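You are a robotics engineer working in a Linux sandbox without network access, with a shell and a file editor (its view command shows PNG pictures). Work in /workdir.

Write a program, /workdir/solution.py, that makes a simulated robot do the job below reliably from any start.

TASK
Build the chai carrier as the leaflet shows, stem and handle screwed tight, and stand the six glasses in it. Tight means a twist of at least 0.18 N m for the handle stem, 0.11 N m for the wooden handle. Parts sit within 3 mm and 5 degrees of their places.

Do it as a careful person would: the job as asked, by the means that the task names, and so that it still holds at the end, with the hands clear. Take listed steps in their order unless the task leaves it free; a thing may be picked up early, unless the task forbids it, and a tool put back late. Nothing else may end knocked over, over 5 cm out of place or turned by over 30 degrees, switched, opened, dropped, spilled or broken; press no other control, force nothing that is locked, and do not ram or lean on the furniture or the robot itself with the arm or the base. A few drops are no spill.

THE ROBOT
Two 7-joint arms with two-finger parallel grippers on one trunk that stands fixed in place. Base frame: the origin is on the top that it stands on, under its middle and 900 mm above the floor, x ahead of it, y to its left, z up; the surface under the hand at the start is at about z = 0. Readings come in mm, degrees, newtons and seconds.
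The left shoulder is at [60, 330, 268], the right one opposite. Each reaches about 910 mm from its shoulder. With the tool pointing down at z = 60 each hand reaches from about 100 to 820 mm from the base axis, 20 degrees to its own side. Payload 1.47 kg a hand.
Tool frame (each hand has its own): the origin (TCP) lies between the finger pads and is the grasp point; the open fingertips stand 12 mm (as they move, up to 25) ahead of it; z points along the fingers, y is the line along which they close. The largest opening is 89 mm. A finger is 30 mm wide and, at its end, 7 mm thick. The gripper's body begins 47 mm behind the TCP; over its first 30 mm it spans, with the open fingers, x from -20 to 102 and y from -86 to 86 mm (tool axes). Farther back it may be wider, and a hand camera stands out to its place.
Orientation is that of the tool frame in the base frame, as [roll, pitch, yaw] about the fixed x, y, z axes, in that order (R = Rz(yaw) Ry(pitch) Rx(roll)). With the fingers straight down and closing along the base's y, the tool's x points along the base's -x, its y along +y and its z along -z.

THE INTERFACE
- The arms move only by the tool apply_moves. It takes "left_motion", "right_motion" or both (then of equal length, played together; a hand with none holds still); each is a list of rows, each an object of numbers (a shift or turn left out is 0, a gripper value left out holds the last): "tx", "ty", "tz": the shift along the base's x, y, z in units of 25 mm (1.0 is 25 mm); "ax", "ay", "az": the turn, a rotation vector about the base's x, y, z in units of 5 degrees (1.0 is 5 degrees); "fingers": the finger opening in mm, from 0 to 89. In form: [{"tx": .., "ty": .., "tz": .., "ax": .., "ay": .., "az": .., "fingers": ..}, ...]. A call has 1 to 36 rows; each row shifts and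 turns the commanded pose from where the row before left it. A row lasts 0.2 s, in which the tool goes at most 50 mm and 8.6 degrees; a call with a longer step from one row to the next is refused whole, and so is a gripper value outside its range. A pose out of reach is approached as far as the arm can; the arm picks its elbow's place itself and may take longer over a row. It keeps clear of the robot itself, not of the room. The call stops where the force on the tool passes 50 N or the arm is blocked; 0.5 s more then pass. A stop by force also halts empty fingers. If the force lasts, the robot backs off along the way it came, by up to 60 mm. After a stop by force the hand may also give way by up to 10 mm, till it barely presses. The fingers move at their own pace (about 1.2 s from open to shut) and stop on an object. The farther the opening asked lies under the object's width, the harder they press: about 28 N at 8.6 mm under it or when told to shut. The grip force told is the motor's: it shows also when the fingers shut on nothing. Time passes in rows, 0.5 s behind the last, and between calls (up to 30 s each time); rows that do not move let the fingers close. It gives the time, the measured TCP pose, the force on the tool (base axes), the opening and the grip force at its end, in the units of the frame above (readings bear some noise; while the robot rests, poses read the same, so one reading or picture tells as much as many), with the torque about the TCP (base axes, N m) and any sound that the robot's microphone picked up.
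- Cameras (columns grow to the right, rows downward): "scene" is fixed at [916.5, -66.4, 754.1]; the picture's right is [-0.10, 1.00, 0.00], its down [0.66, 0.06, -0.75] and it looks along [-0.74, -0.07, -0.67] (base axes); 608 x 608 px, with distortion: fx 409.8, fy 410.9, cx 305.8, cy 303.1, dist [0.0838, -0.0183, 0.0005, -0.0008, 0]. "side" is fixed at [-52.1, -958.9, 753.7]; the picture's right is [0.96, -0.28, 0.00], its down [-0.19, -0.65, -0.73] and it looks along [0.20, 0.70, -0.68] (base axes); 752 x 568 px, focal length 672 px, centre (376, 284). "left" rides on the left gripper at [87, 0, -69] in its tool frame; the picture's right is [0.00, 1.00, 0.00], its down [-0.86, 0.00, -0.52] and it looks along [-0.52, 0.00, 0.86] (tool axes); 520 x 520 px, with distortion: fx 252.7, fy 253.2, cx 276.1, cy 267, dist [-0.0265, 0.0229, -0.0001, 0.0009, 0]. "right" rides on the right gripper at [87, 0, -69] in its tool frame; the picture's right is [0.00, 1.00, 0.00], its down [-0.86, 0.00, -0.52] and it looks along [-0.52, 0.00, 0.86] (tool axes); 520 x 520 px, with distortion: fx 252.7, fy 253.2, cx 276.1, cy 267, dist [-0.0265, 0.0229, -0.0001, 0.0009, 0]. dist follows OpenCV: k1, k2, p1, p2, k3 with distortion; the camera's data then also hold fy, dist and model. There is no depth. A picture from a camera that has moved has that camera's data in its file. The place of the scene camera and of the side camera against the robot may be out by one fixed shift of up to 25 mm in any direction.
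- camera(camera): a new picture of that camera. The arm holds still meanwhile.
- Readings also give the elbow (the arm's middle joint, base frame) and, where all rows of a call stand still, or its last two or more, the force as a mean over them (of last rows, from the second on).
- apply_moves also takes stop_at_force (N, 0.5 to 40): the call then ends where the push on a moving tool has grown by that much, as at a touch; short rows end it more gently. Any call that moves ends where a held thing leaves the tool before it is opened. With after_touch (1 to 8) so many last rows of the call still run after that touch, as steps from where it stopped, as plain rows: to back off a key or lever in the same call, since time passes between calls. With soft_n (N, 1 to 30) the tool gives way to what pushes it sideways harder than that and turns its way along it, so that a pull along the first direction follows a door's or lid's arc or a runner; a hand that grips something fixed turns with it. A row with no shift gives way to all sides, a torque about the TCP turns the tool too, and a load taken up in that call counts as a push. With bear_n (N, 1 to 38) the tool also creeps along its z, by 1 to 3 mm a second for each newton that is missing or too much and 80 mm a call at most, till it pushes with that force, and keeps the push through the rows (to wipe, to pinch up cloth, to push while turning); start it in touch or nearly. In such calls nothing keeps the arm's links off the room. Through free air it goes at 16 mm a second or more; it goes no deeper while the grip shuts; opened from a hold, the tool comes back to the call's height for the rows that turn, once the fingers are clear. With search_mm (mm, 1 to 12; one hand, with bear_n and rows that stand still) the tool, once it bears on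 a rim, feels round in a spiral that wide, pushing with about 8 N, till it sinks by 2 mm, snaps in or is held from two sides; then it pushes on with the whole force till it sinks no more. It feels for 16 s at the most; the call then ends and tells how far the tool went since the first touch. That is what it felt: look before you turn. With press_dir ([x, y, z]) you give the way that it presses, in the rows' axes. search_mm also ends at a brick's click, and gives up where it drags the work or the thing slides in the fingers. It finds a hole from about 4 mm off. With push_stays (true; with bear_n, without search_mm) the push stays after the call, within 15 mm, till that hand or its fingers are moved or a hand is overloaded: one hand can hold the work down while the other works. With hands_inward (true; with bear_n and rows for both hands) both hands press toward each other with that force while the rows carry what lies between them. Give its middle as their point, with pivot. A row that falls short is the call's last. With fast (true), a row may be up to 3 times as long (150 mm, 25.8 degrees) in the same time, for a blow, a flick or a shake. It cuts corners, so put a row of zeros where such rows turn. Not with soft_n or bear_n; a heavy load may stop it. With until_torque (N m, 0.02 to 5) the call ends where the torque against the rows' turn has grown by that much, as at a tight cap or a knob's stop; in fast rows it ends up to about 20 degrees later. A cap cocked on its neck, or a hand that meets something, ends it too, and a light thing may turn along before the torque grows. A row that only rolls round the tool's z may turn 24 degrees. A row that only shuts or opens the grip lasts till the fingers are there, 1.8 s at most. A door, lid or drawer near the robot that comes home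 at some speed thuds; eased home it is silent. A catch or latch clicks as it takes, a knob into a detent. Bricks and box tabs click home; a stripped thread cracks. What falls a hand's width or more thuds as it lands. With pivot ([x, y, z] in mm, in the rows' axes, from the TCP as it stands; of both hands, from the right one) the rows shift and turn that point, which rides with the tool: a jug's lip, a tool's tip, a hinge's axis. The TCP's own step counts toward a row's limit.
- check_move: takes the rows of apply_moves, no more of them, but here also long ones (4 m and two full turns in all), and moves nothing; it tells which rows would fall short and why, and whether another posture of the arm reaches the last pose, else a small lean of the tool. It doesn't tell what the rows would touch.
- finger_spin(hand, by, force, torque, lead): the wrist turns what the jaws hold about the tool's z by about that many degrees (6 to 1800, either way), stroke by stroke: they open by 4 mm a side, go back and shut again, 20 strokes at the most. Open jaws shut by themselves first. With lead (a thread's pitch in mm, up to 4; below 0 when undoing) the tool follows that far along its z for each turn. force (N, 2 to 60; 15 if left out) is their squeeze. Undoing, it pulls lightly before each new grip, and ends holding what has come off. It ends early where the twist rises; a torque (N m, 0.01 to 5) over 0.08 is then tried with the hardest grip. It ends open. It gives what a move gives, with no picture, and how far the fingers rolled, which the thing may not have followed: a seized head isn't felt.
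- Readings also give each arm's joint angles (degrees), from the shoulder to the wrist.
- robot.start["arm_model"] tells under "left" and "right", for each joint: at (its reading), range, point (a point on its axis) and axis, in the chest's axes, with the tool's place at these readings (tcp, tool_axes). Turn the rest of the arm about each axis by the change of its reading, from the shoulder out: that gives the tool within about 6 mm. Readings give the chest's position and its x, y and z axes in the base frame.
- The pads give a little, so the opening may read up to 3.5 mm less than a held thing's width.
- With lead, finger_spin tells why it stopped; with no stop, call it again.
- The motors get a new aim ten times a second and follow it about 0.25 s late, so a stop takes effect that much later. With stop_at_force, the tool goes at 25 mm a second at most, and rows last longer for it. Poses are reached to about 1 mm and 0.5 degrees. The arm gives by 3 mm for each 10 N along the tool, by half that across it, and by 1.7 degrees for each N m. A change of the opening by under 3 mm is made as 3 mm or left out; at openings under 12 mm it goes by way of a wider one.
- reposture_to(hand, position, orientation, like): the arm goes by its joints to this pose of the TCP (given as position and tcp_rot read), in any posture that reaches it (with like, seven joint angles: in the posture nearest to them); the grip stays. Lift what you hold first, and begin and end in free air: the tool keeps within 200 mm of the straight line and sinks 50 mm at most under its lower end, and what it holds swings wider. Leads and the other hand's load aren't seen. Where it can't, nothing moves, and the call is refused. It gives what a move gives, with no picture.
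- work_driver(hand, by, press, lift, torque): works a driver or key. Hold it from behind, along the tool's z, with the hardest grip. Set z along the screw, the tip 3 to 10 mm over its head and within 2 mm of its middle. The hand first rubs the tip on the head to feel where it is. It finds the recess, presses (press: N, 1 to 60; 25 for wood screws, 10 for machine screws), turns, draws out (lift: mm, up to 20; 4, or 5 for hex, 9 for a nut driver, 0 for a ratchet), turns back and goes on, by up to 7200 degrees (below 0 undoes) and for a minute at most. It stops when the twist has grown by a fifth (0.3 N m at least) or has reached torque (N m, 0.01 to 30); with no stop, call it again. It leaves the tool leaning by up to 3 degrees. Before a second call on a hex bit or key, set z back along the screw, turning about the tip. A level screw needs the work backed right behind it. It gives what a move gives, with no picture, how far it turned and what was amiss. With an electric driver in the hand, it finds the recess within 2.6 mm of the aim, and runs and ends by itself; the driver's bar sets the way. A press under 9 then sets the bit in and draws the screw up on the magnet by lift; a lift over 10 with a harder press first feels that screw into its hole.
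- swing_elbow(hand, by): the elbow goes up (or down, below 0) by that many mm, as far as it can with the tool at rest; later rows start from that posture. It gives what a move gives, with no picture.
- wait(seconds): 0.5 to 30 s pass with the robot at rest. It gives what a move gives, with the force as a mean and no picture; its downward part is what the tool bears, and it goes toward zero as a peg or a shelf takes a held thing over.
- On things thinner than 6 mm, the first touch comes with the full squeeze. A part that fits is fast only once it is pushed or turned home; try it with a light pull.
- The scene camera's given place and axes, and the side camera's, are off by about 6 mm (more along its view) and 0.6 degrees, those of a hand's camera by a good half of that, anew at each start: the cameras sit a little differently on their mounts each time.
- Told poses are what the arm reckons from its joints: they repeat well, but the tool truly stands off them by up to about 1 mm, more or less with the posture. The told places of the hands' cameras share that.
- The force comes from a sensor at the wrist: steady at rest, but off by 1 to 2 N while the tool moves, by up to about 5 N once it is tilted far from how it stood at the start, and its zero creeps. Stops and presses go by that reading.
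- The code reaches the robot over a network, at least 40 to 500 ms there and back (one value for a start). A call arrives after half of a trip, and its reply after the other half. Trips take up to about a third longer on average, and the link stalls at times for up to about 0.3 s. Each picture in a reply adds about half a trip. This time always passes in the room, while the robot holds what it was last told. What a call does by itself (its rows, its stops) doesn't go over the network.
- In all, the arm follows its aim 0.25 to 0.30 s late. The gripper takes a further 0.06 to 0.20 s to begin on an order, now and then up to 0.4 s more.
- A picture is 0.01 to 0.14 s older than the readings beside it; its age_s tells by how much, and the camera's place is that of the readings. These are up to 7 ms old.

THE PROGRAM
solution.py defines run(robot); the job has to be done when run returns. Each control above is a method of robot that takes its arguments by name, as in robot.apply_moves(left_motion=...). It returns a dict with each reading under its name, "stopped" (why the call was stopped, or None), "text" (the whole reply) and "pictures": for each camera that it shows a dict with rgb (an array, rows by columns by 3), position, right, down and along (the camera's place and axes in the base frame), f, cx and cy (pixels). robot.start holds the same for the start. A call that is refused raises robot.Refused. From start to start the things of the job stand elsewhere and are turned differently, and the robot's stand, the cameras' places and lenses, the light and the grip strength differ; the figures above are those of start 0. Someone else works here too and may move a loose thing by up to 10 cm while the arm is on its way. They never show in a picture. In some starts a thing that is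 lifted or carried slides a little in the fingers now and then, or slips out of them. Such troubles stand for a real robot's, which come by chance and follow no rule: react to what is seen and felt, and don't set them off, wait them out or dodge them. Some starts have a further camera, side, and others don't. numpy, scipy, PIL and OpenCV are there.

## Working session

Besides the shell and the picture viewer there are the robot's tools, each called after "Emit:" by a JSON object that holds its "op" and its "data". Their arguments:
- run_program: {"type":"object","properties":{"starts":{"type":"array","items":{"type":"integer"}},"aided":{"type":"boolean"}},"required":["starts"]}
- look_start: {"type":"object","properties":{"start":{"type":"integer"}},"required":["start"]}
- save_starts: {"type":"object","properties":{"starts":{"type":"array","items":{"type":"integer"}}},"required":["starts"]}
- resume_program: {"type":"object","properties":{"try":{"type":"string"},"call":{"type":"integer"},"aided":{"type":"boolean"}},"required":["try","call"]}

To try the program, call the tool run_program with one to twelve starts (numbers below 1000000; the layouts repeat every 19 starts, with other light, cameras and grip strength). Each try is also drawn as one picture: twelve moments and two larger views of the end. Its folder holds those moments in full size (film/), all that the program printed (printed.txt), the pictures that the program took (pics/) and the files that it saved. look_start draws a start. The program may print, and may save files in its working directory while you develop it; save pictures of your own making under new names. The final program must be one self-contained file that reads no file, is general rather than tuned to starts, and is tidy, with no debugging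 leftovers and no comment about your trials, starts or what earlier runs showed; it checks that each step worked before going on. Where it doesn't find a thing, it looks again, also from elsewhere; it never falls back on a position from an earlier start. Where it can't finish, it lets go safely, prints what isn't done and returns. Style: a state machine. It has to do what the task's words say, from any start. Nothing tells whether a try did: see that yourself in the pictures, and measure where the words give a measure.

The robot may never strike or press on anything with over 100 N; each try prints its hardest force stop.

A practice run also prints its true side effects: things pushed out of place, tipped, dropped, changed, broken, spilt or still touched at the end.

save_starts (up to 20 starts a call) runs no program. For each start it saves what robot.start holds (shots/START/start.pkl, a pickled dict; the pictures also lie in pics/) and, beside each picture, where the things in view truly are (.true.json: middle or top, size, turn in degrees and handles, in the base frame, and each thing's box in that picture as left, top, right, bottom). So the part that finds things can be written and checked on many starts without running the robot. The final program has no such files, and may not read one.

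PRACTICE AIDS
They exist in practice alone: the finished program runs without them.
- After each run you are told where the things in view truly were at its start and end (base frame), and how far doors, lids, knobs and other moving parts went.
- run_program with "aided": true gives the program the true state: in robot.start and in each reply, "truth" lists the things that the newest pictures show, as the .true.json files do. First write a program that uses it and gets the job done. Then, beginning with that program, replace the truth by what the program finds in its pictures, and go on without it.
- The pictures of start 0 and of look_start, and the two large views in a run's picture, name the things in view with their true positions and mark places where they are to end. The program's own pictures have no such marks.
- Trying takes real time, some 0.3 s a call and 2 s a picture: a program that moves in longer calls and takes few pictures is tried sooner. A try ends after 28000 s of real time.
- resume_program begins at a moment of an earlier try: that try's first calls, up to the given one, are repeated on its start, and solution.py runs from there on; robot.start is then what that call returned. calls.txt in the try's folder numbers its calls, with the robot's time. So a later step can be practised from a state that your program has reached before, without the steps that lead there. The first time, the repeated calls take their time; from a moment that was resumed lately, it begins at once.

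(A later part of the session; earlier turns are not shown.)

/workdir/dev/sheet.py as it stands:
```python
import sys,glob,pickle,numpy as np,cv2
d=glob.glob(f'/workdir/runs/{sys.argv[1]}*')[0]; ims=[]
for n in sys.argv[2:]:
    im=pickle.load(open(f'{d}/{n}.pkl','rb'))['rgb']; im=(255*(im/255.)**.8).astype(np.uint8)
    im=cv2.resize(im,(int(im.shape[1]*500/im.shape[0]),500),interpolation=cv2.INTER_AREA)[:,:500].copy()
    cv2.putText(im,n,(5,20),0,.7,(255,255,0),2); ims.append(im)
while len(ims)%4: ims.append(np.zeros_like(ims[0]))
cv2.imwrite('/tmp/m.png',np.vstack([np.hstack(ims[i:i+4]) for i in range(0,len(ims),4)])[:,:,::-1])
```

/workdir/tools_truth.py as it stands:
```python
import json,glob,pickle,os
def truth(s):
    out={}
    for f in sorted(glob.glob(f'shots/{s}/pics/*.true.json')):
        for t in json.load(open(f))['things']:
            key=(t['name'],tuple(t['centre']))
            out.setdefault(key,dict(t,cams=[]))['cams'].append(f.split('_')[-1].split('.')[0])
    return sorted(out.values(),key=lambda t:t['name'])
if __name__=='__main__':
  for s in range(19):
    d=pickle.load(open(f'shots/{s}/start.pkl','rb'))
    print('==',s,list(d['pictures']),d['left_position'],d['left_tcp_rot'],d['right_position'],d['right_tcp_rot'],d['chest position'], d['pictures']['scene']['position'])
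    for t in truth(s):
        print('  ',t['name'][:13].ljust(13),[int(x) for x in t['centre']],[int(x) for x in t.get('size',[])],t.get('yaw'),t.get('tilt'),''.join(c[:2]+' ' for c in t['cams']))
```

Emit:
{"op": "resume_program", "data": {"try": "008_start3", "call": 76, "aided": true}}

```text
start 3: the program ran to its end; ended at 130 s after 36 calls; force stops 0; side effects: none; picture: runs/009_start3/film.png
truly, at the start (base frame, mm): carrier base middle [274.0, 0.0, 39.0], turned -90.0 degrees; glass rack middle [257.0, -343.0, 23.0], turned -103.0 degrees; brass pillar middle [429.0, -180.0, 36.0], turned 90.0 degrees; brass pillar middle [429.0, -220.0, 36.0], turned 90.0 degrees; brass pillar middle [429.0, -260.0, 36.0], turned 90.0 degrees; brass pillar middle [429.0, -300.0, 36.0], turned 90.0 degrees; chai glass middle [109.0, 136.0, 43.0], turned 46.0 degrees; chai glass middle [359.0, 395.0, 43.0], turned 49.0 degrees; chai glass middle [93.0, 28.0, 43.0], turned 76.0 degrees; chai glass middle [375.0, 275.0, 43.0], turned 59.0 degrees; chai glass middle [413.0, 126.0, 43.0], turned -18.0 degrees; chai glass middle [231.0, 224.0, 43.0], turned 129.0 degrees; handle stem middle [115.0, -67.0, 13.0], turned -134.0 degrees; wooden handle middle [429.0, -352.0, 32.0], turned 0.0 degrees; leaflet middle [596.0, 152.0, 133.0], turned -85.0 degrees; parts board middle [429.0, -270.0, 12.0], turned -90.0 degrees
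truly, at the end (base frame, mm): carrier base middle [274.0, 0.0, 39.0], turned -90.0 degrees; glass rack middle [274.0, 0.0, 59.0], turned -90.0 degrees; brass pillar middle [346.0, -118.0, 36.0], turned 90.0 degrees; brass pillar middle [202.0, -118.0, 36.0], turned 90.0 degrees; brass pillar middle [346.0, 118.0, 36.0], turned 90.0 degrees; brass pillar middle [202.0, 118.0, 36.0], turned 90.0 degrees; chai glass middle [109.0, 136.0, 43.0], turned 46.0 degrees; chai glass middle [359.0, 395.0, 43.0], turned 49.0 degrees; chai glass middle [93.0, 28.0, 43.0], turned 76.0 degrees; chai glass middle [375.0, 275.0, 43.0], turned 59.0 degrees; chai glass middle [431.0, 28.0, 43.0], turned -23.0 degrees; chai glass middle [231.0, 224.0, 43.0], turned 129.0 degrees; handle stem middle [294.0, -33.0, 73.0], turned -12.0 degrees; wooden handle middle [429.0, -352.0, 32.0], turned 0.0 degrees; parts board middle [429.0, -270.0, 12.0], turned -90.0 degrees; leaflet middle [596.0, 152.0, 133.0], turned -85.0 degrees
-84.9, 178.3, -104.9, 75.6, -76.8] None
grip t 114.1 right [94.3, -87.5, 28.8] [-180.0, 20.1, -134.1] F [0.3, -1.1, 5.6] T [-0.08, 0.06, -0.01] w 24.8 27.7 J [144.8, -72.0, -84.3, 178.4, -104.4, 75.7, -77.0] None
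go t 115.5 right [94.1, -88.4, 45.4] [180.0, 20.0, -134.1] F [0.3, 0.0, -1.5] T [-0.03, 0.05, 0.01] w 24.8 28.0 J [142.5, -74.0, -77.9, 179.0, -98.1, 77.1, -79.3] None
go t 117.5 right [93.8, -87.3, 228.0] [-179.9, 20.0, -134.1] F [0.6, 0.2, -0.7] T [-0.05, 0.11, 0.01] w 24.8 28.2 J [151.2, -81.5, -33.5, 161.4, -53.6, 98.5, -87.7] None
   TRUTH [([114.0, -66.0, 212.0], -151.0, 91)]
30 [-0.  0.  1.]
refused right it found no way there; nothing moved
refused right it found no way there; nothing moved
refused right it found no way there; nothing moved
refused right it found no way there; nothing moved
FAILED jp [260.59 -46.55 215.13]
60 [ 0. -0.  1.]
FAILED jp [265.75 -51.71 215.13]
0 [ 0. -0.  1.]
refused right it found no way there; nothing moved
refused right it found no way there; nothing moved
refused right it found no way there; nothing moved
refused right it found no way there; nothing moved
FAILED jp [258.7  -39.5  215.13]
90 [0. 0. 1.]
refused right it found no way there; nothing moved
refused right it found no way there; nothing moved
refused right it found no way there; nothing moved
refused right it found no way there; nothing moved
FAILED jp [272.8  -53.6  215.13]
   TRUTH [([114.0, -66.0, 212.0], -150.0, 91)]
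go t 121.6 right [273.3, -54.0, 144.8] [180.0, 20.0, -134.1] F [0.0, -0.1, -1.1] T [-0.02, 0.03, 0.0] w 24.8 27.4 J [132.1, -96.1, -67.1, 158.4, -88.9, 95.2, -117.3] None
go t 123.8 right [272.8, -52.9, 131.4] [180.0, 20.0, -134.1] F [0.0, -0.1, -1.1] T [-0.02, 0.03, 0.01] w 24.8 27.5 J [131.3, -96.0, -70.1, 159.3, -91.6, 93.7, -117.1] None
   >> right joints allow a turn about the tool's z of: [290.0, -50.0]
grip t 125.0 right [272.8, -53.0, 131.3] [180.0, 20.0, -134.1] F [0.0, 0.0, 0.1] T [0.0, 0.0, 0.0] w 50.1 0.0 J [131.3, -96.0, -70.1, 159.3, -91.6, 93.7, -117.1] None
   TRUTH [([294.0, -33.0, 73.0], -12.0, 83)]
go t 126.8 right [272.2, -52.9, 212.1] [180.0, 20.1, -134.1] F [0.5, -0.1, 0.1] T [0.01, 0.07, 0.02] w 50.1 0.1 J [137.6, -92.2, -54.2, 151.8, -77.3, 99.7, -116.6] None
   TRUTH [([294.0, -33.0, 73.0], -12.0, 83)]
rp t 129.4 right [273.2, -38.9, 262.0] [-179.9, 0.1, -179.9] F [0.3, -0.1, 0.2] T [0.0, 0.04, 0.0] w 50.1 0.1 J [53.7, -22.3, 0.1, 133.3, -0.1, 69.1, -126.1] None
   TRUTH [([294.0, -33.0, 73.0], -12.0, 83)]
```

```bash
cd /workdir && cat runs/009_start3/printed.txt | head -12 | cut -c1-330; python dev/sheet.py 009 stem_pre stem_held stem_erect_sc stem_above
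```

```text
['stopped', 'text', 'clock', 'left_position', 'left_tcp_rot', 'left_wrist_force', 'left_torque', 'left_gripper_width', 'left_finger_force', 'left_joint angles', 'left_elbow', 'right_position', 'right_tcp_rot', 'right_wrist_force', 'right_torque', 'right_gripper_width', 'right_finger_force', 'right_joint angles', 'right_elbow', "
   TRUTH [([274.0, 0.0, 39.0], -90.0, 0)]
rp t 108.5 right [94.3, -87.3, 176.8] [-179.9, 20.1, -134.1] F [-0.1, 0.2, 0.1] T [-0.04, -0.01, -0.02] w 60.1 0.1 J [147.7, -84.0, -41.5, 168.8, -61.3, 93.9, -86.7] None
grip t 109.5 right [94.3, -87.3, 176.8] [-179.9, 20.1, -134.1] F [-0.1, 0.1, 0.1] T [-0.04, -0.01, -0.01] w 50.1 0.1 J [147.7, -84.0, -41.5, 168.8, -61.3, 93.8, -86.7] None
go t 111.1 right [94.5, -87.6, 57.8] [-179.9, 20.0, -134.1] F [-0.2, 0.1, 0.4] T [-0.03, -0.02, -0.01] w 50.1 0.0 J [142.1, -76.6, -73.9, 178.8, -93.9, 79.5, -80.7] None
go t 112.5 right [95.0, -87.6, 27.1] [-179.9, 20.0, -134.1] F [0.3, -0.1, 0.2] T [0.01, 0.04, 0.02] w 50.1 0.0 J [145.0, -71.7, -84.9, 178.3, -104.9, 75.6, -76.8] None
grip t 114.1 right [94.3, -87.5, 28.8] [-180.0, 20.1, -134.1] F [0.3, -1.1, 5.6] T [-0.08, 0.06, -0.01] w 24.8 27.7 J [144.8, -72.0, -84.3, 178.4, -104.4, 75.7, -77.0] None
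go t 115.5 right [94.1, -88.4, 45.4] [180.0, 20.0, -134.1] F [0.3, 0.0, -1.5] T [-0.03, 0.05, 0.01] w 24.8 28.0 J [142.5, -74.0, -77.9, 179.0, -98.1, 77.1, -79.3] None
go t 117.5 right [93.8, -87.3, 228.0] [-179.9, 20.0, -134.1] F [0.6, 0.2, -0.7] T [-0.05, 0.11, 0.01] w 24.8 28.2 J [151.2, -81.5, -33.5, 161.4, -53.6, 98.5, -87.7] None
   TRUTH [([114.0, -66.0, 212.0], -151.0, 91)]
30 [-0.  0.  1.]
refused right it found no way there; nothing moved
```

View /tmp/m.png

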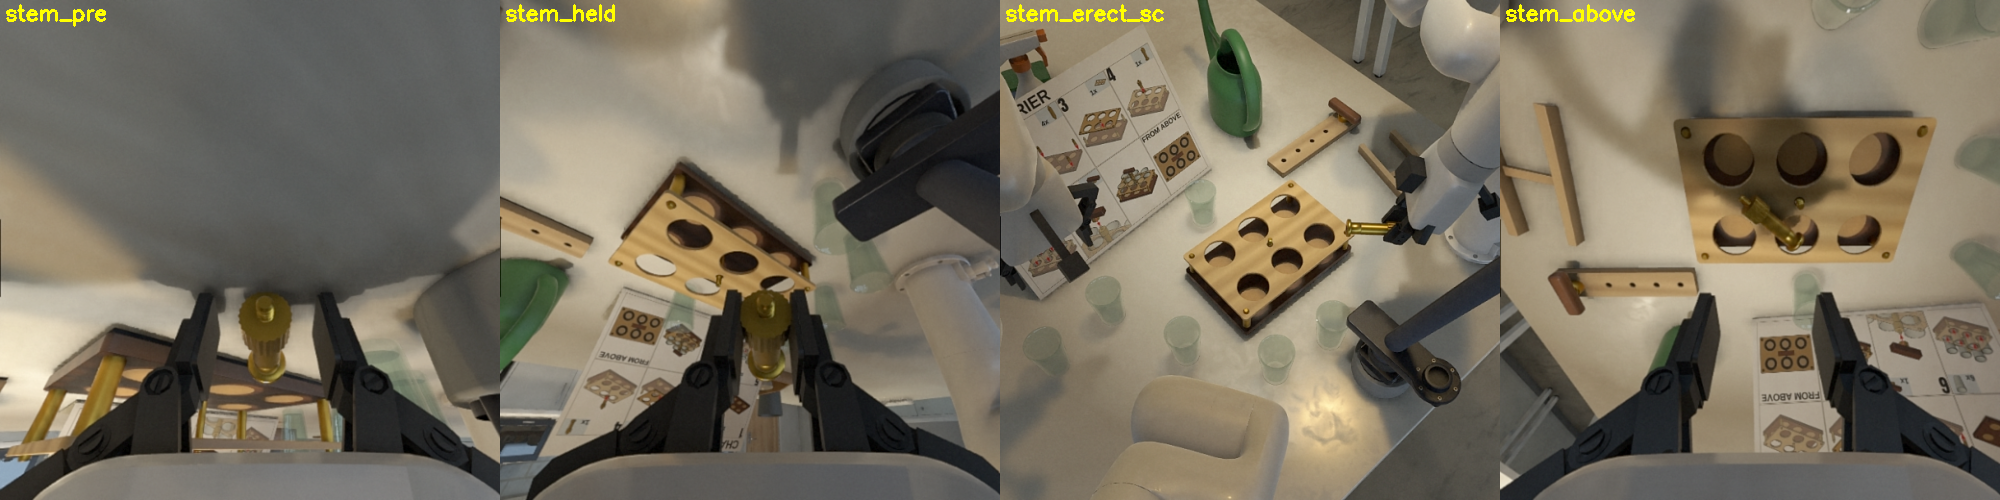

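```bash
cd /workdir && cat dev/layouts.py | head -40; python dev/layouts.py; ls /tmp/*.png
```

```text
import sys; sys.path.insert(0,'/workdir')
from tools_truth import truth
import numpy as np, cv2
W=np.full((4*360,5*440,3),255,np.uint8)
for s in range(19):
    im=np.full((360,440,3),255,np.uint8)
    k=0.34
    P=lambda x,y:(int(190-y*k),int(300-x*k))
    for y in(330,-330): cv2.circle(im,P(60,y),int(63*k),(0,0,0),2)
    cv2.circle(im,P(0,0),3,(0,0,0),-1)
    for t in truth(s):
        c=np.array(t['centre'][:2]); n=t['name']
        if 'size' not in t: continue
        a=np.radians(t['yaw']); u=np.array([np.cos(a),np.sin(a)]); v=np.array([-u[1],u[0]])
        sx,sy=t['size'][:2]
        if n=='chai glass': cv2.circle(im,P(*c),int(29*k),(0,160,0),2); continue
        if n=='handle stem':
            cv2.arrowedLine(im,P(*(c-45*u)),P(*(c+45*u)),(0,160,255),3); continue
        col={'carrier base':(0,0,160),'glass rack':(0,120,200),'leaflet':(120,120,120)}.get(n,(200,0,0))
        pts=np.array([P(*(c+i*u*sx/2+j*v*sy/2)) for i,j in[(1,1),(1,-1),(-1,-1),(-1,1)]])
        cv2.polylines(im,[pts],True,col,2)
        if n=='carrier base':
            hs=[c+i*118*u+j*72*v for i in(1,-1) for j in(1,-1)]
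            print(s,sorted([(int(np.linalg.norm(h-[60,-330])),int(np.linalg.norm(h-[60,330]))) for h in hs]),int(np.linalg.norm(c-[60,-330])),int(np.linalg.norm(c-[60,330])))
    cv2.putText(im,str(s),(5,25),0,0.9,(0,0,0),2); cv2.rectangle(im,(0,0),(439,359),(0,0,0),1)
    W[(s//5)*360:(s//5+1)*360,(s%5)*440:(s%5+1)*440]=im
cv2.imwrite('/tmp/lay.png',W)
0 [(142, 663), (285, 435), (286, 708), (378, 501)] 250 571
1 [(214, 450), (354, 306), (362, 500), (459, 376)] 330 391
2 [(99, 704), (218, 471), (239, 736), (308, 518)] 182 602
3 [(255, 469), (356, 531), (469, 255), (531, 356)] 393 393
4 [(145, 534), (245, 573), (371, 302), (421, 366)] 283 437
5 [(219, 444), (327, 542), (363, 304), (437, 435)] 317 417
6 [(165, 569), (289, 622), (366, 347), (436, 428)] 300 484
7 [(172, 674), (298, 450), (316, 724), (399, 522)] 274 587
8 [(128, 656), (272, 701), (284, 428), (372, 494)] 241 564
9 [(79, 655), (173, 513), (314, 726), (350, 601)] 213 613
10 [(121, 709), (224, 477), (261, 744), (322, 527)] 201 609
11 [(132, 669), (271, 439), (276, 709), (364, 498)] 236 573
12 [(142, 663), (285, 435), (286, 708), (378, 501)] 250 571
13 [(159, 571), (300, 558), (316, 345), (406, 322)] 275 443
14 [(181, 562), (304, 618), (381, 342), (453, 428)] 316 480
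15 [(164, 586), (300, 619), (342, 352), (424, 405)] 291 484
16 [(180, 566), (307, 618), (375, 342), (450, 423)] 314 480
17 [(134, 717), (223, 485), (273, 751), (326, 534)] 207 617
18 [(177, 499), (319, 365), (320, 616), (416, 514)] 288 487
/tmp/all_left.png
/tmp/all_right.png
/tmp/all_scene.png
/tmp/all_side.png
/tmp/lay.png
/tmp/leaf.png
/tmp/leaf0.png
/tmp/m.png
/tmp/parts.png
```

View /tmp/lay.png

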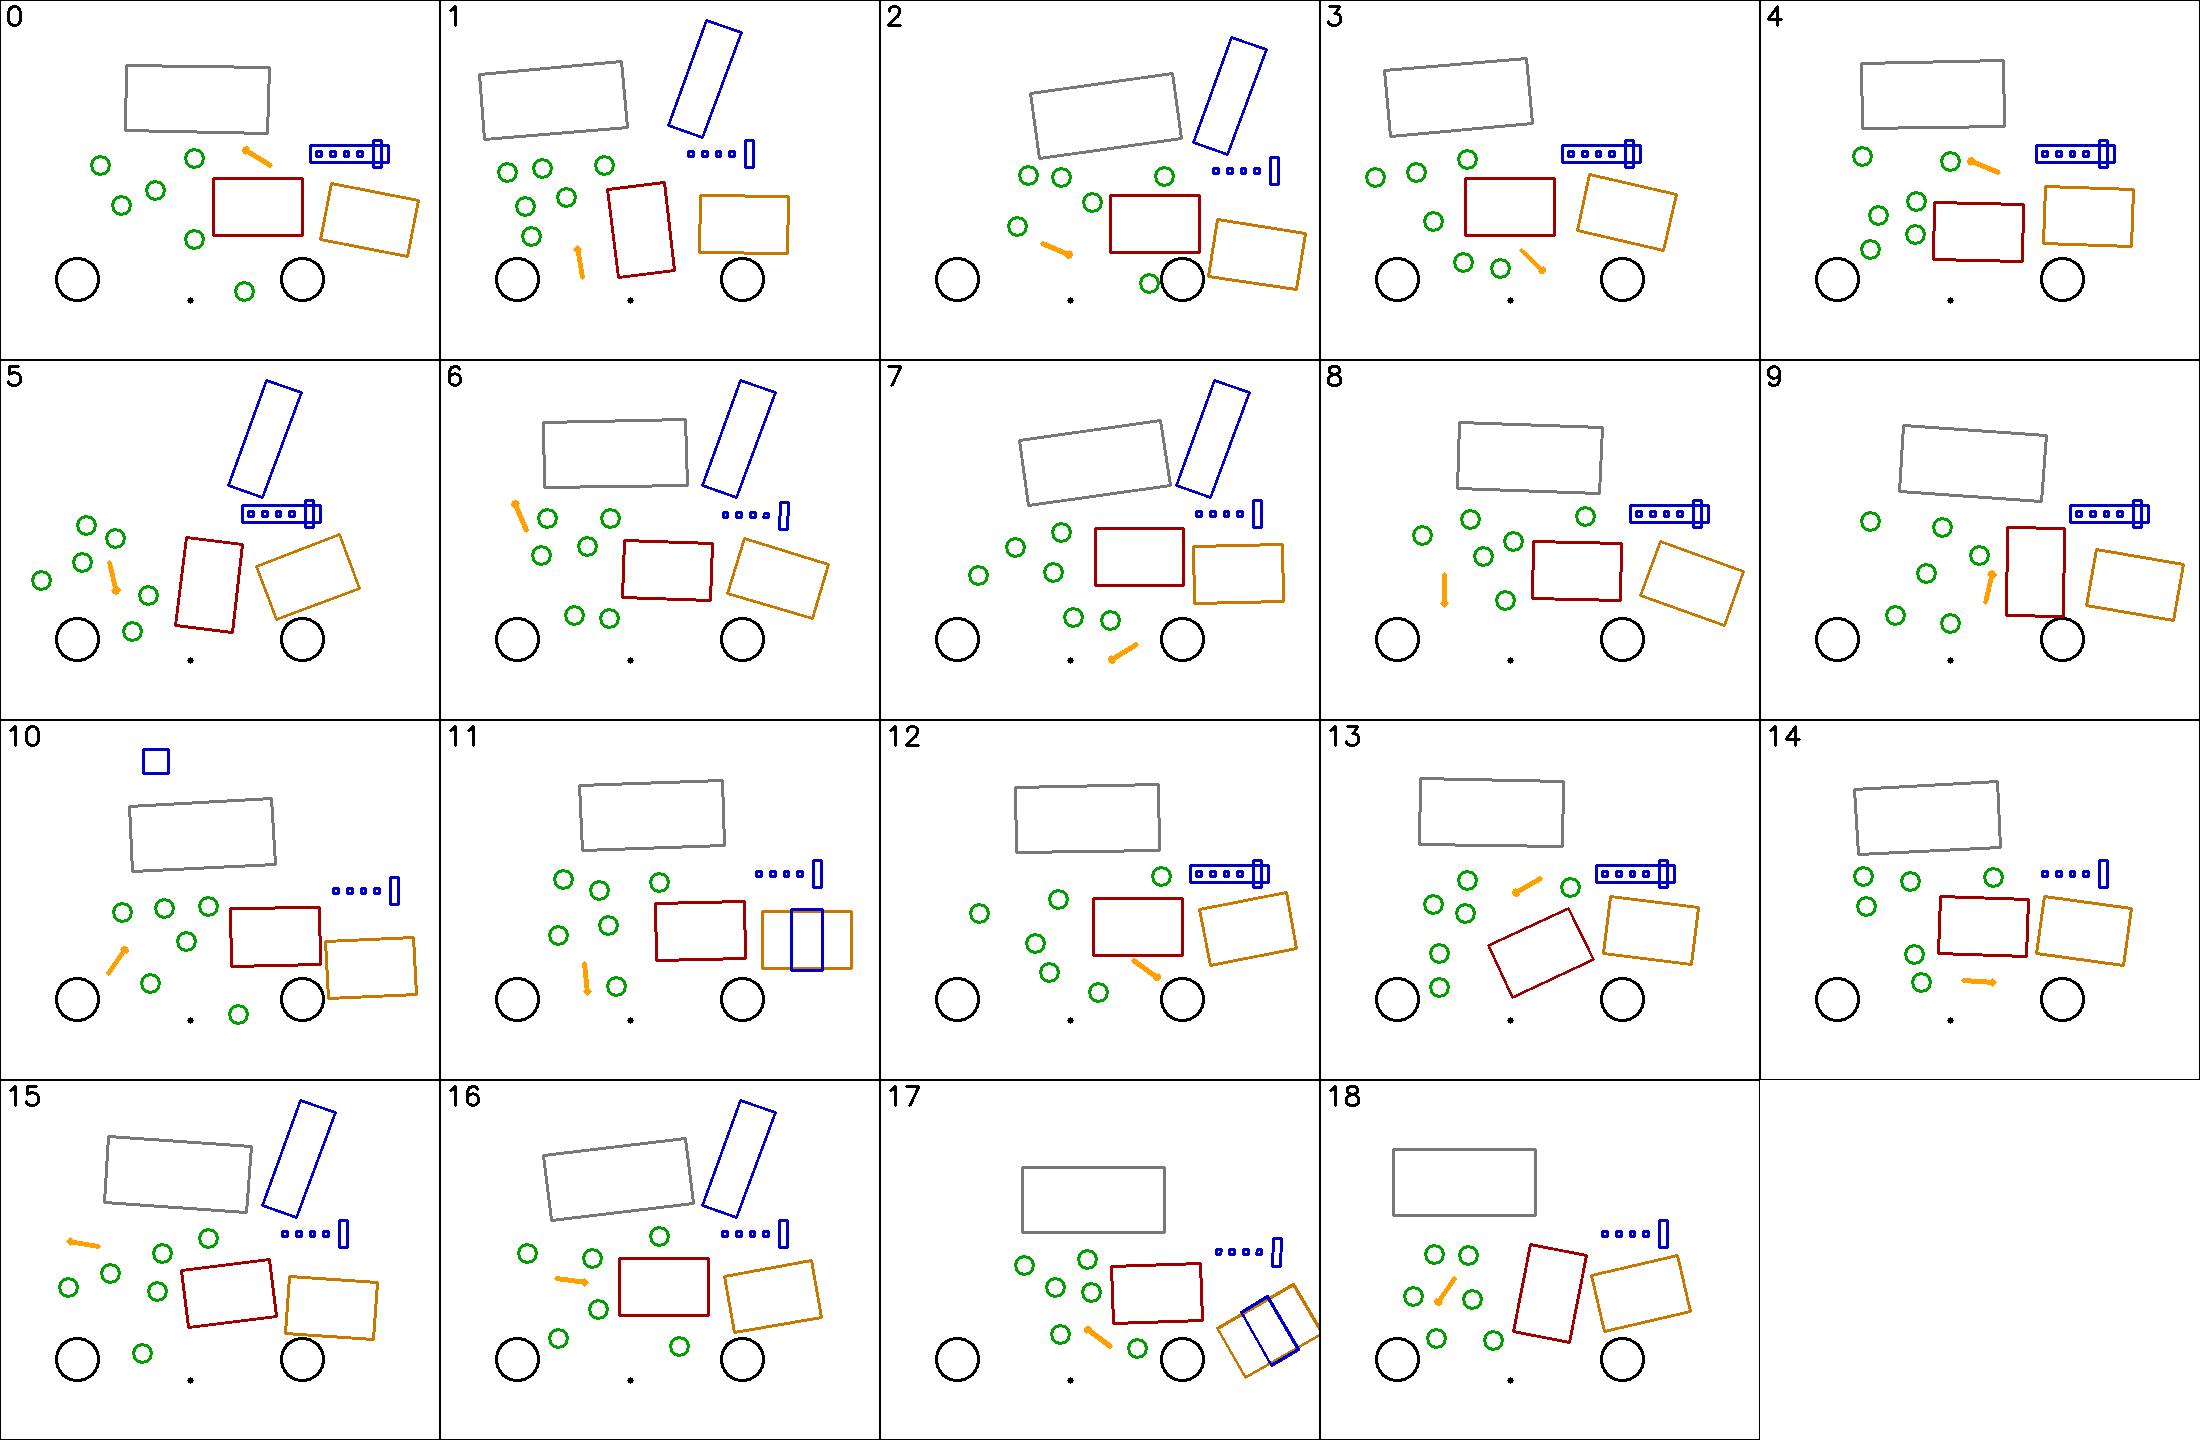

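View /tmp/all_left.png

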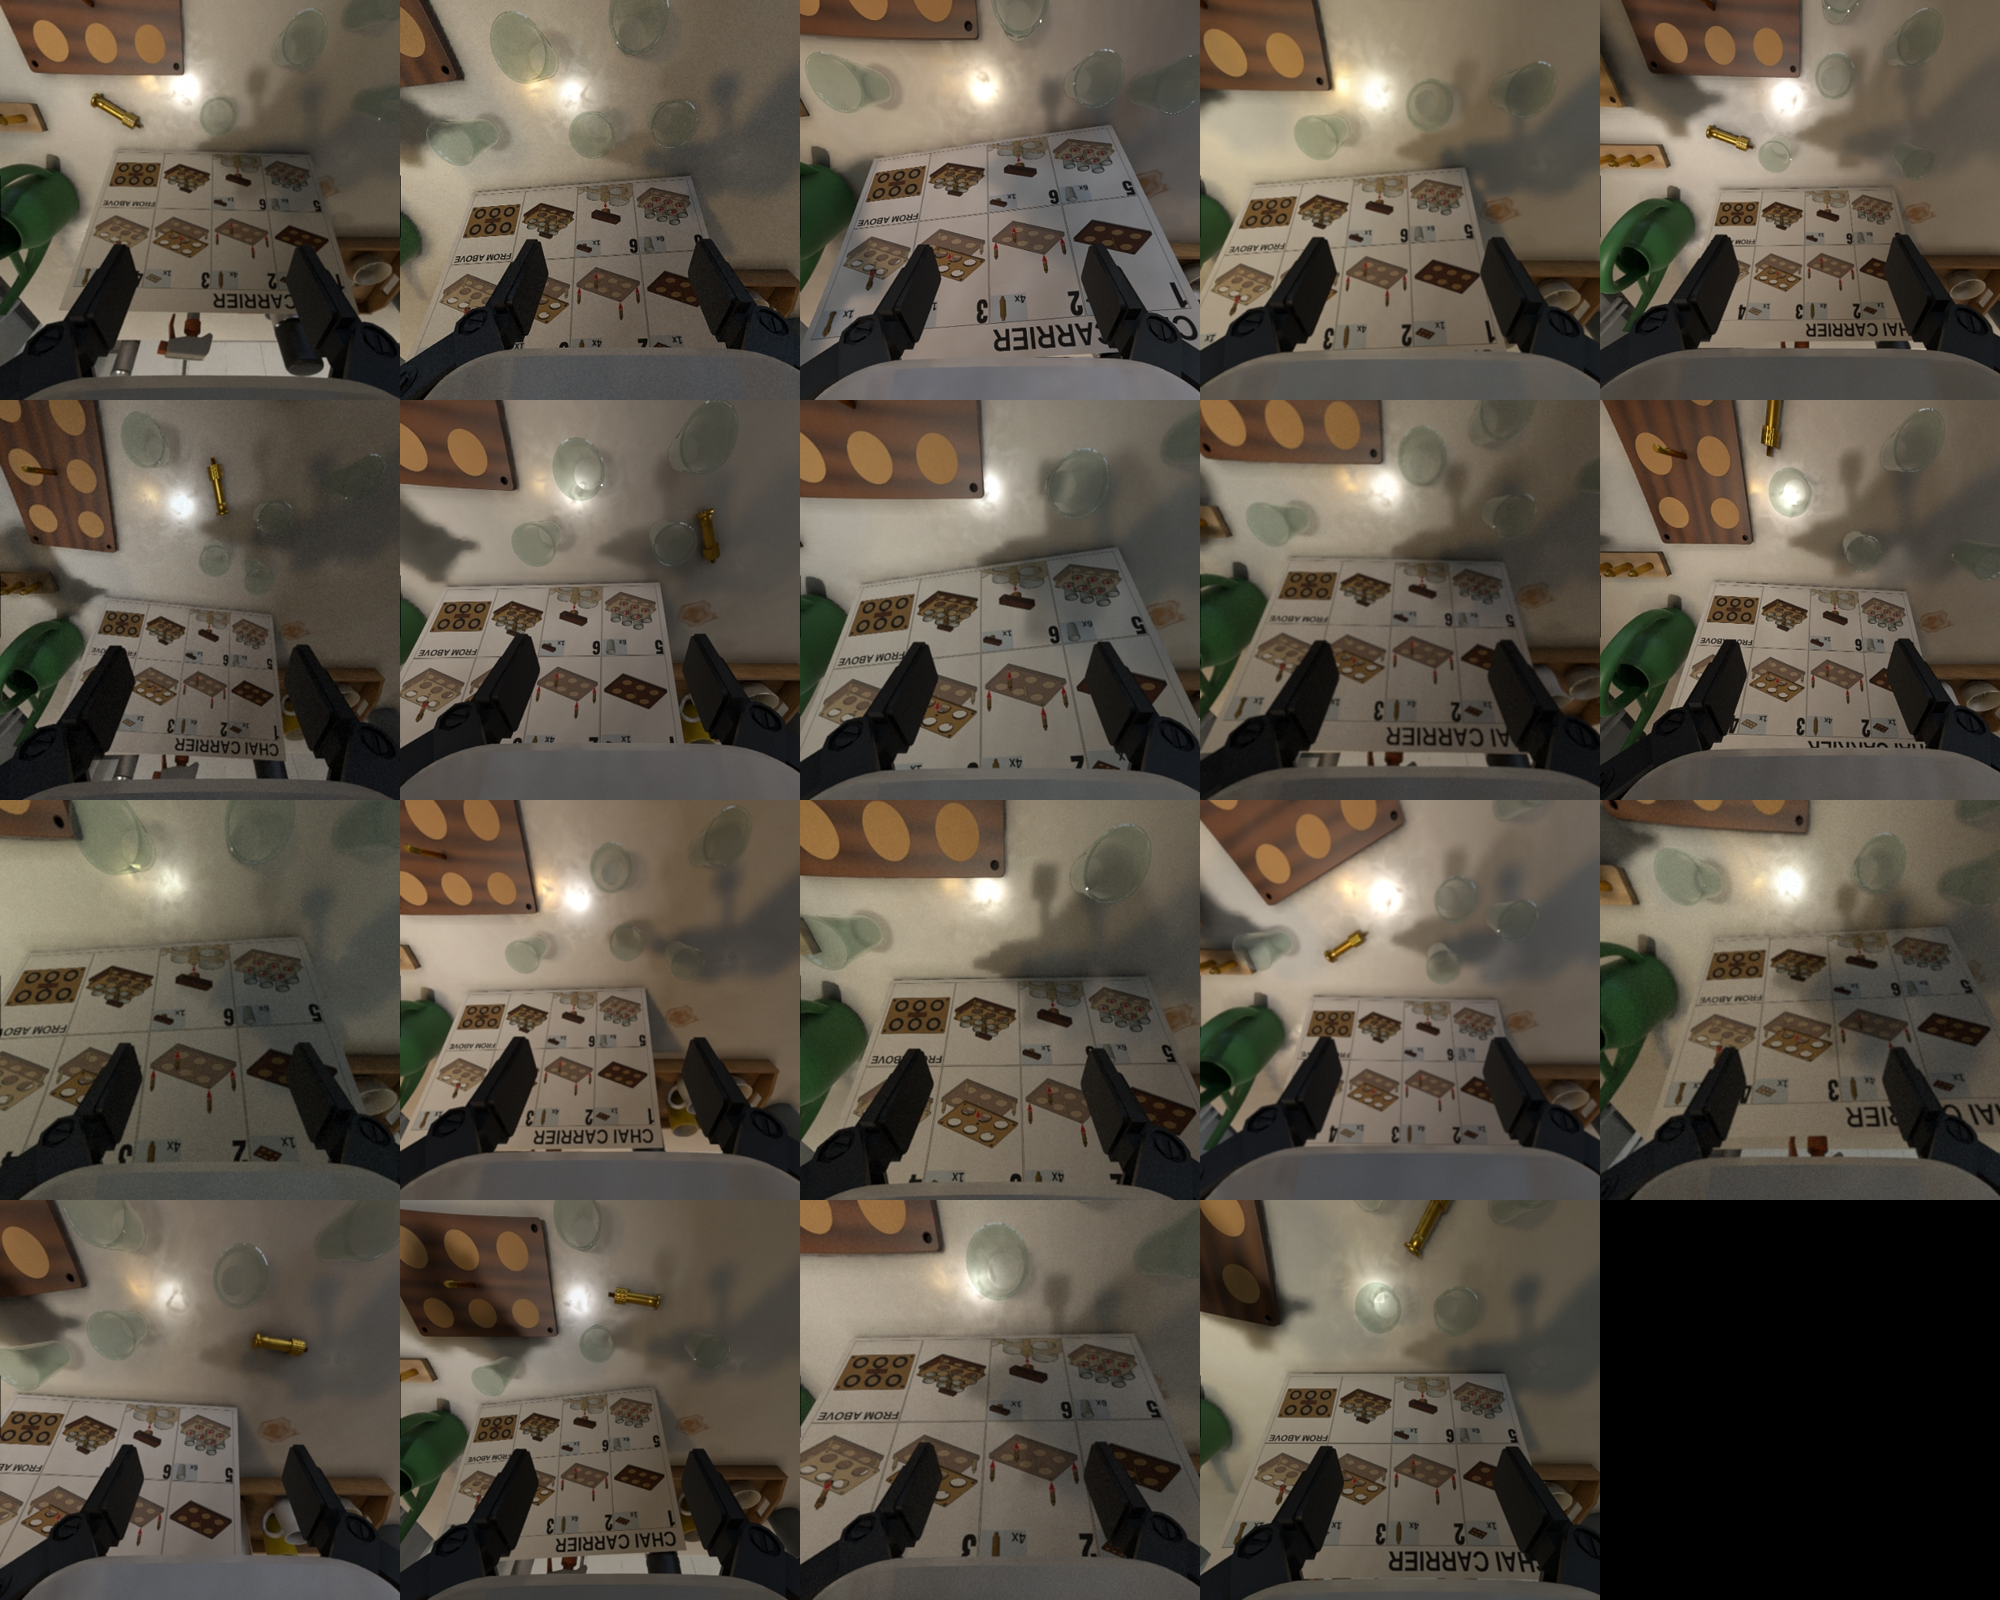

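```bash
cd /workdir && cat dev/body.py; python - <<'EOF'
import pickle,numpy as np
np.set_printoptions(precision=2,suppress=True,linewidth=160)
d=pickle.load(open('shots/3/start.pkl','rb'))
for h in('right','left'):
    m=d['arm_model'][h]; print(h,{k:v for k,v in m.items()})
print(list(d)); print(d['text'][-1500:])
print({k:(v if k!='rgb' else v.shape) for k,v in d['pictures']['right'].items()})
EOF
```

```text
import sys; sys.path.insert(0,'/workdir/dev')
from kin import *; from cam import *
def unit(v): return v/np.linalg.norm(v)
def balls(k,w=89):
    S,E,W=k.P[1],k.P[3],k.P[5]; A=k.A
    up=np.array([0,0,1.]); u3=A[2]*np.sign(A[2]@(E-S)); u5=A[4]*np.sign(A[4]@(W-E)); X,Y,Z=k.R0.T; T=k.p0
    B=[]
    def add(l,a,b,r,n):
        for t in np.linspace(0,1,n): B.append((l,a+(b-a)*t,r))
    add(0,S-240*up,S-110*up,48,4)
    add(0,S-55*up-12*A[1],S-10*A[1],52,2)
    add(1,S+62*A[1],S+62*A[1]+70*u3,48,2)
    add(1,S+25*A[1]+120*u3,S+170*u3,48,2)
    add(2,S+225*u3,E+10*A[3],48,2)
    add(3,E-62*A[3],E-62*A[3],44,1)
    add(3,W-285*u5-40*A[3],W-235*u5,44,2)
    add(3,W-190*u5,W-190*u5,42,1)
    add(4,W-140*u5,W-90*u5+35*A[5],40,2)
    add(4,W-45*u5+50*A[5],W+50*A[5],38,2)
    add(5,W,T-247*Z,44,3)
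    add(5,T-205*Z,T-165*Z,42,2)
    for y in(-15,15): add(6,T-125*Z+y*Y,T-70*Z+y*Y*1.5,30,3)
    add(6,T+45*X-100*Z,T+65*X-85*Z,12,2)
    add(6,T+90*X-72*Z,T+90*X-72*Z,20,1)
    add(6,T-42*X-110*Z,T-42*X-90*Z,20,2)
    for sg in(-1,1):
        add(6,T+sg*(w/2+6)*Y+2*Z,T+sg*(w/2+10)*Y-20*Z,10,2)
        add(6,T+sg*(w/2+26)*Y-45*Z,T+sg*(w/2+26)*Y-45*Z,16,1)
    return np.array([b[0] for b in B]),np.array([b[1] for b in B]),np.array([b[2] for b in B])
def draw(p,st,read,sc=1.7):
    im=cv2.resize((255*(p['rgb']/255.)**.6).astype(np.uint8),None,fx=sc,fy=sc,interpolation=cv2.INTER_CUBIC)
    cols=[(255,0,0),(0,255,0),(0,100,255),(255,255,0),(255,0,255),(0,255,255),(255,128,0)]
    for h in('left','right'):
        k=Kin(st['arm_model'][h],np.array(st['chest position']))
        l,c,r=balls(k); R,t=k.frames(np.array([read[h+'_joint angles']]))
        c=np.einsum('kij,kj->ki',R[0,l],c)+t[0,l]
        for li,ci,ri in zip(l,c,r):
            d=(ci-p['position'])@p['along']
            if d<100: continue
            u=proj(p,ci)*sc
            if abs(u).max()<3000: cv2.circle(im,tuple(int(x) for x in u),int(ri*p['f']/d*sc),cols[li],1)
    for ci,ri in [((0,0,20),45),((-10,0,70),45),((-25,0,150),22),((-45,0,300),22),((-65,0,450),22),((-85,0,600),22)]:
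        ci=np.array(ci); d=(ci-p['position'])@p['along']; u=proj(p,ci)*sc
        if d>100 and abs(u).max()<3000: cv2.circle(im,tuple(int(x) for x in u),int(ri*p['f']/d*sc),(255,255,255),1)
    return im
if __name__=='__main__':
    from meas import sheet
    st=lambda s:pickle.load(open(f'shots/{s}/start.pkl','rb'))
    ims=[]
    for n in['s180_400','low']:
        p=pickle.load(open(f'runs/004_start1/{n}.pkl','rb')); ims.append(draw(p,st(1),p['read'],1.6))
    for s in(0,10): ims.append(draw(st(s)['pictures']['scene'],st(s),st(s),1.6))
    sheet(ims,'/tmp/m.png')
right {'at': [63.22, -24.36, -24.9, 124.49, -10.22, 78.07, -137.57], 'range': [[-175.0, 175.0], [-116.0, 118.0], [-175.0, 175.0], [-3.0, 181.0], [-175.0, 175.0], [-95.0, 178.0], [-175.0, 175.0]], 'point': [[60.0, -330.0, 0.0], [60.0, -330.0, 0.0], [5.5, -437.9, 266.9], [44.8, -409.1, 286.6], [313.0, -182.5, 290.1], [313.0, -182.5, 290.1], [369.1, -131.2, 193.1]], 'axis': [[0.0, 0.0, 1.0], [-0.8928, 0.4505, 0.0], [-0.1859, -0.3683, 0.9109], [-0.637, 0.7511, 0.1737], [0.7219, 0.6602, -0.2075], [-0.6749, 0.7379, 0.0001], [-0.0006, -0.0004, -1.0]], 'slides': [False, False, False, False, False, False, False], 'tcp': [369.0, -131.3, 43.3], 'tool_axes': [[-1.0, -0.0003, 0.0006], [-0.0003, 1.0, -0.0004], [-0.0006, -0.0004, -1.0]]}
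left {'at': [74.19, -30.76, -51.16, 124.79, -24.11, 76.89, -146.74], 'range': [[-175.0, 175.0], [-116.0, 118.0], [-175.0, 175.0], [-3.0, 181.0], [-175.0, 175.0], [-95.0, 178.0], [-175.0, 175.0]], 'point': [[60.0, 330.0, 0.0], [60.0, 330.0, 0.0], [19.2, 474.2, 251.8], [66.2, 458.1, 268.7], [376.3, 293.6, 259.8], [376.3, 293.6, 259.8], [439.9, 252.0, 162.8]], 'axis': [[0.0, 0.0, -1.0], [0.9622, 0.2724, 0.0], [0.1393, -0.4921, -0.8593], [0.421, 0.8149, -0.3984], [-0.8156, 0.5323, 0.2269], [0.5465, 0.8375, -0.0005], [0.0004, 0.0004, 1.0]], 'slides': [False, False, False, False, False, False, False], 'tcp': [439.9, 251.9, 13.0], 'tool_axes': [[-1.0, -0.0024, 0.0004], [-0.0024, 1.0, -0.0004], [-0.0004, -0.0004, -1.0]]}
['stopped', 'text', 'clock', 'left_position', 'left_tcp_rot', 'left_wrist_force', 'left_torque', 'left_gripper_width', 'left_finger_force', 'left_joint angles', 'left_elbow', 'right_position', 'right_tcp_rot', 'right_wrist_force', 'right_torque', 'right_gripper_width', 'right_finger_force', 'right_joint angles', 'right_elbow', 'chest position', 'chest axes', 'pictures', 'arm_model']
clock: 0.0
left_position: [439.8, 252.1, 281.2]
left_tcp_rot: [180.0, 0.0, -179.8]
left_wrist_force: [0.0, 0.0, 0.0]
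left_torque: [0.0, 0.0, 0.0]
left_gripper_width: 88.8
left_finger_force: 0.0
left_joint angles: [74.2, -30.8, -51.2, 124.8, -24.1, 76.9, -146.7]
left_elbow: [66.1, 458.2, 537.1]
right_position: [369.0, -131.2, 311.3]
right_tcp_rot: [-180.0, 0.0, 180.0]
right_wrist_force: [0.0, 0.0, 0.0]
right_torque: [0.0, 0.0, 0.0]
right_gripper_width: 88.8
right_finger_force: 0.0
right_joint angles: [63.2, -24.4, -24.9, 124.5, -10.2, 78.1, -137.6]
right_elbow: [44.9, -409.1, 554.8]
chest position: [0.1, -0.1, 268.1]
chest axes: [[1.0, 0.0004, 0.0], [-0.0004, 1.0, 0.0], [0.0, 0.0, 1.0]]
{'position': array([ 281.7, -131.6,  380.3]), 'right': array([ 0.,  1., -0.]), 'down': array([0.86, 0.  , 0.51]), 'along': array([ 0.51, -0.  , -0.86]), 'f': 252.7, 'cx': 276.1, 'cy': 267.0, 'fy': 253.2, 'dist': array([-0.03,  0.02, -0.  ,  0.  ,  0.  ]), 'model': 'radial', 'age_s': 0.025, 'rgb': (520, 520, 3)}
```

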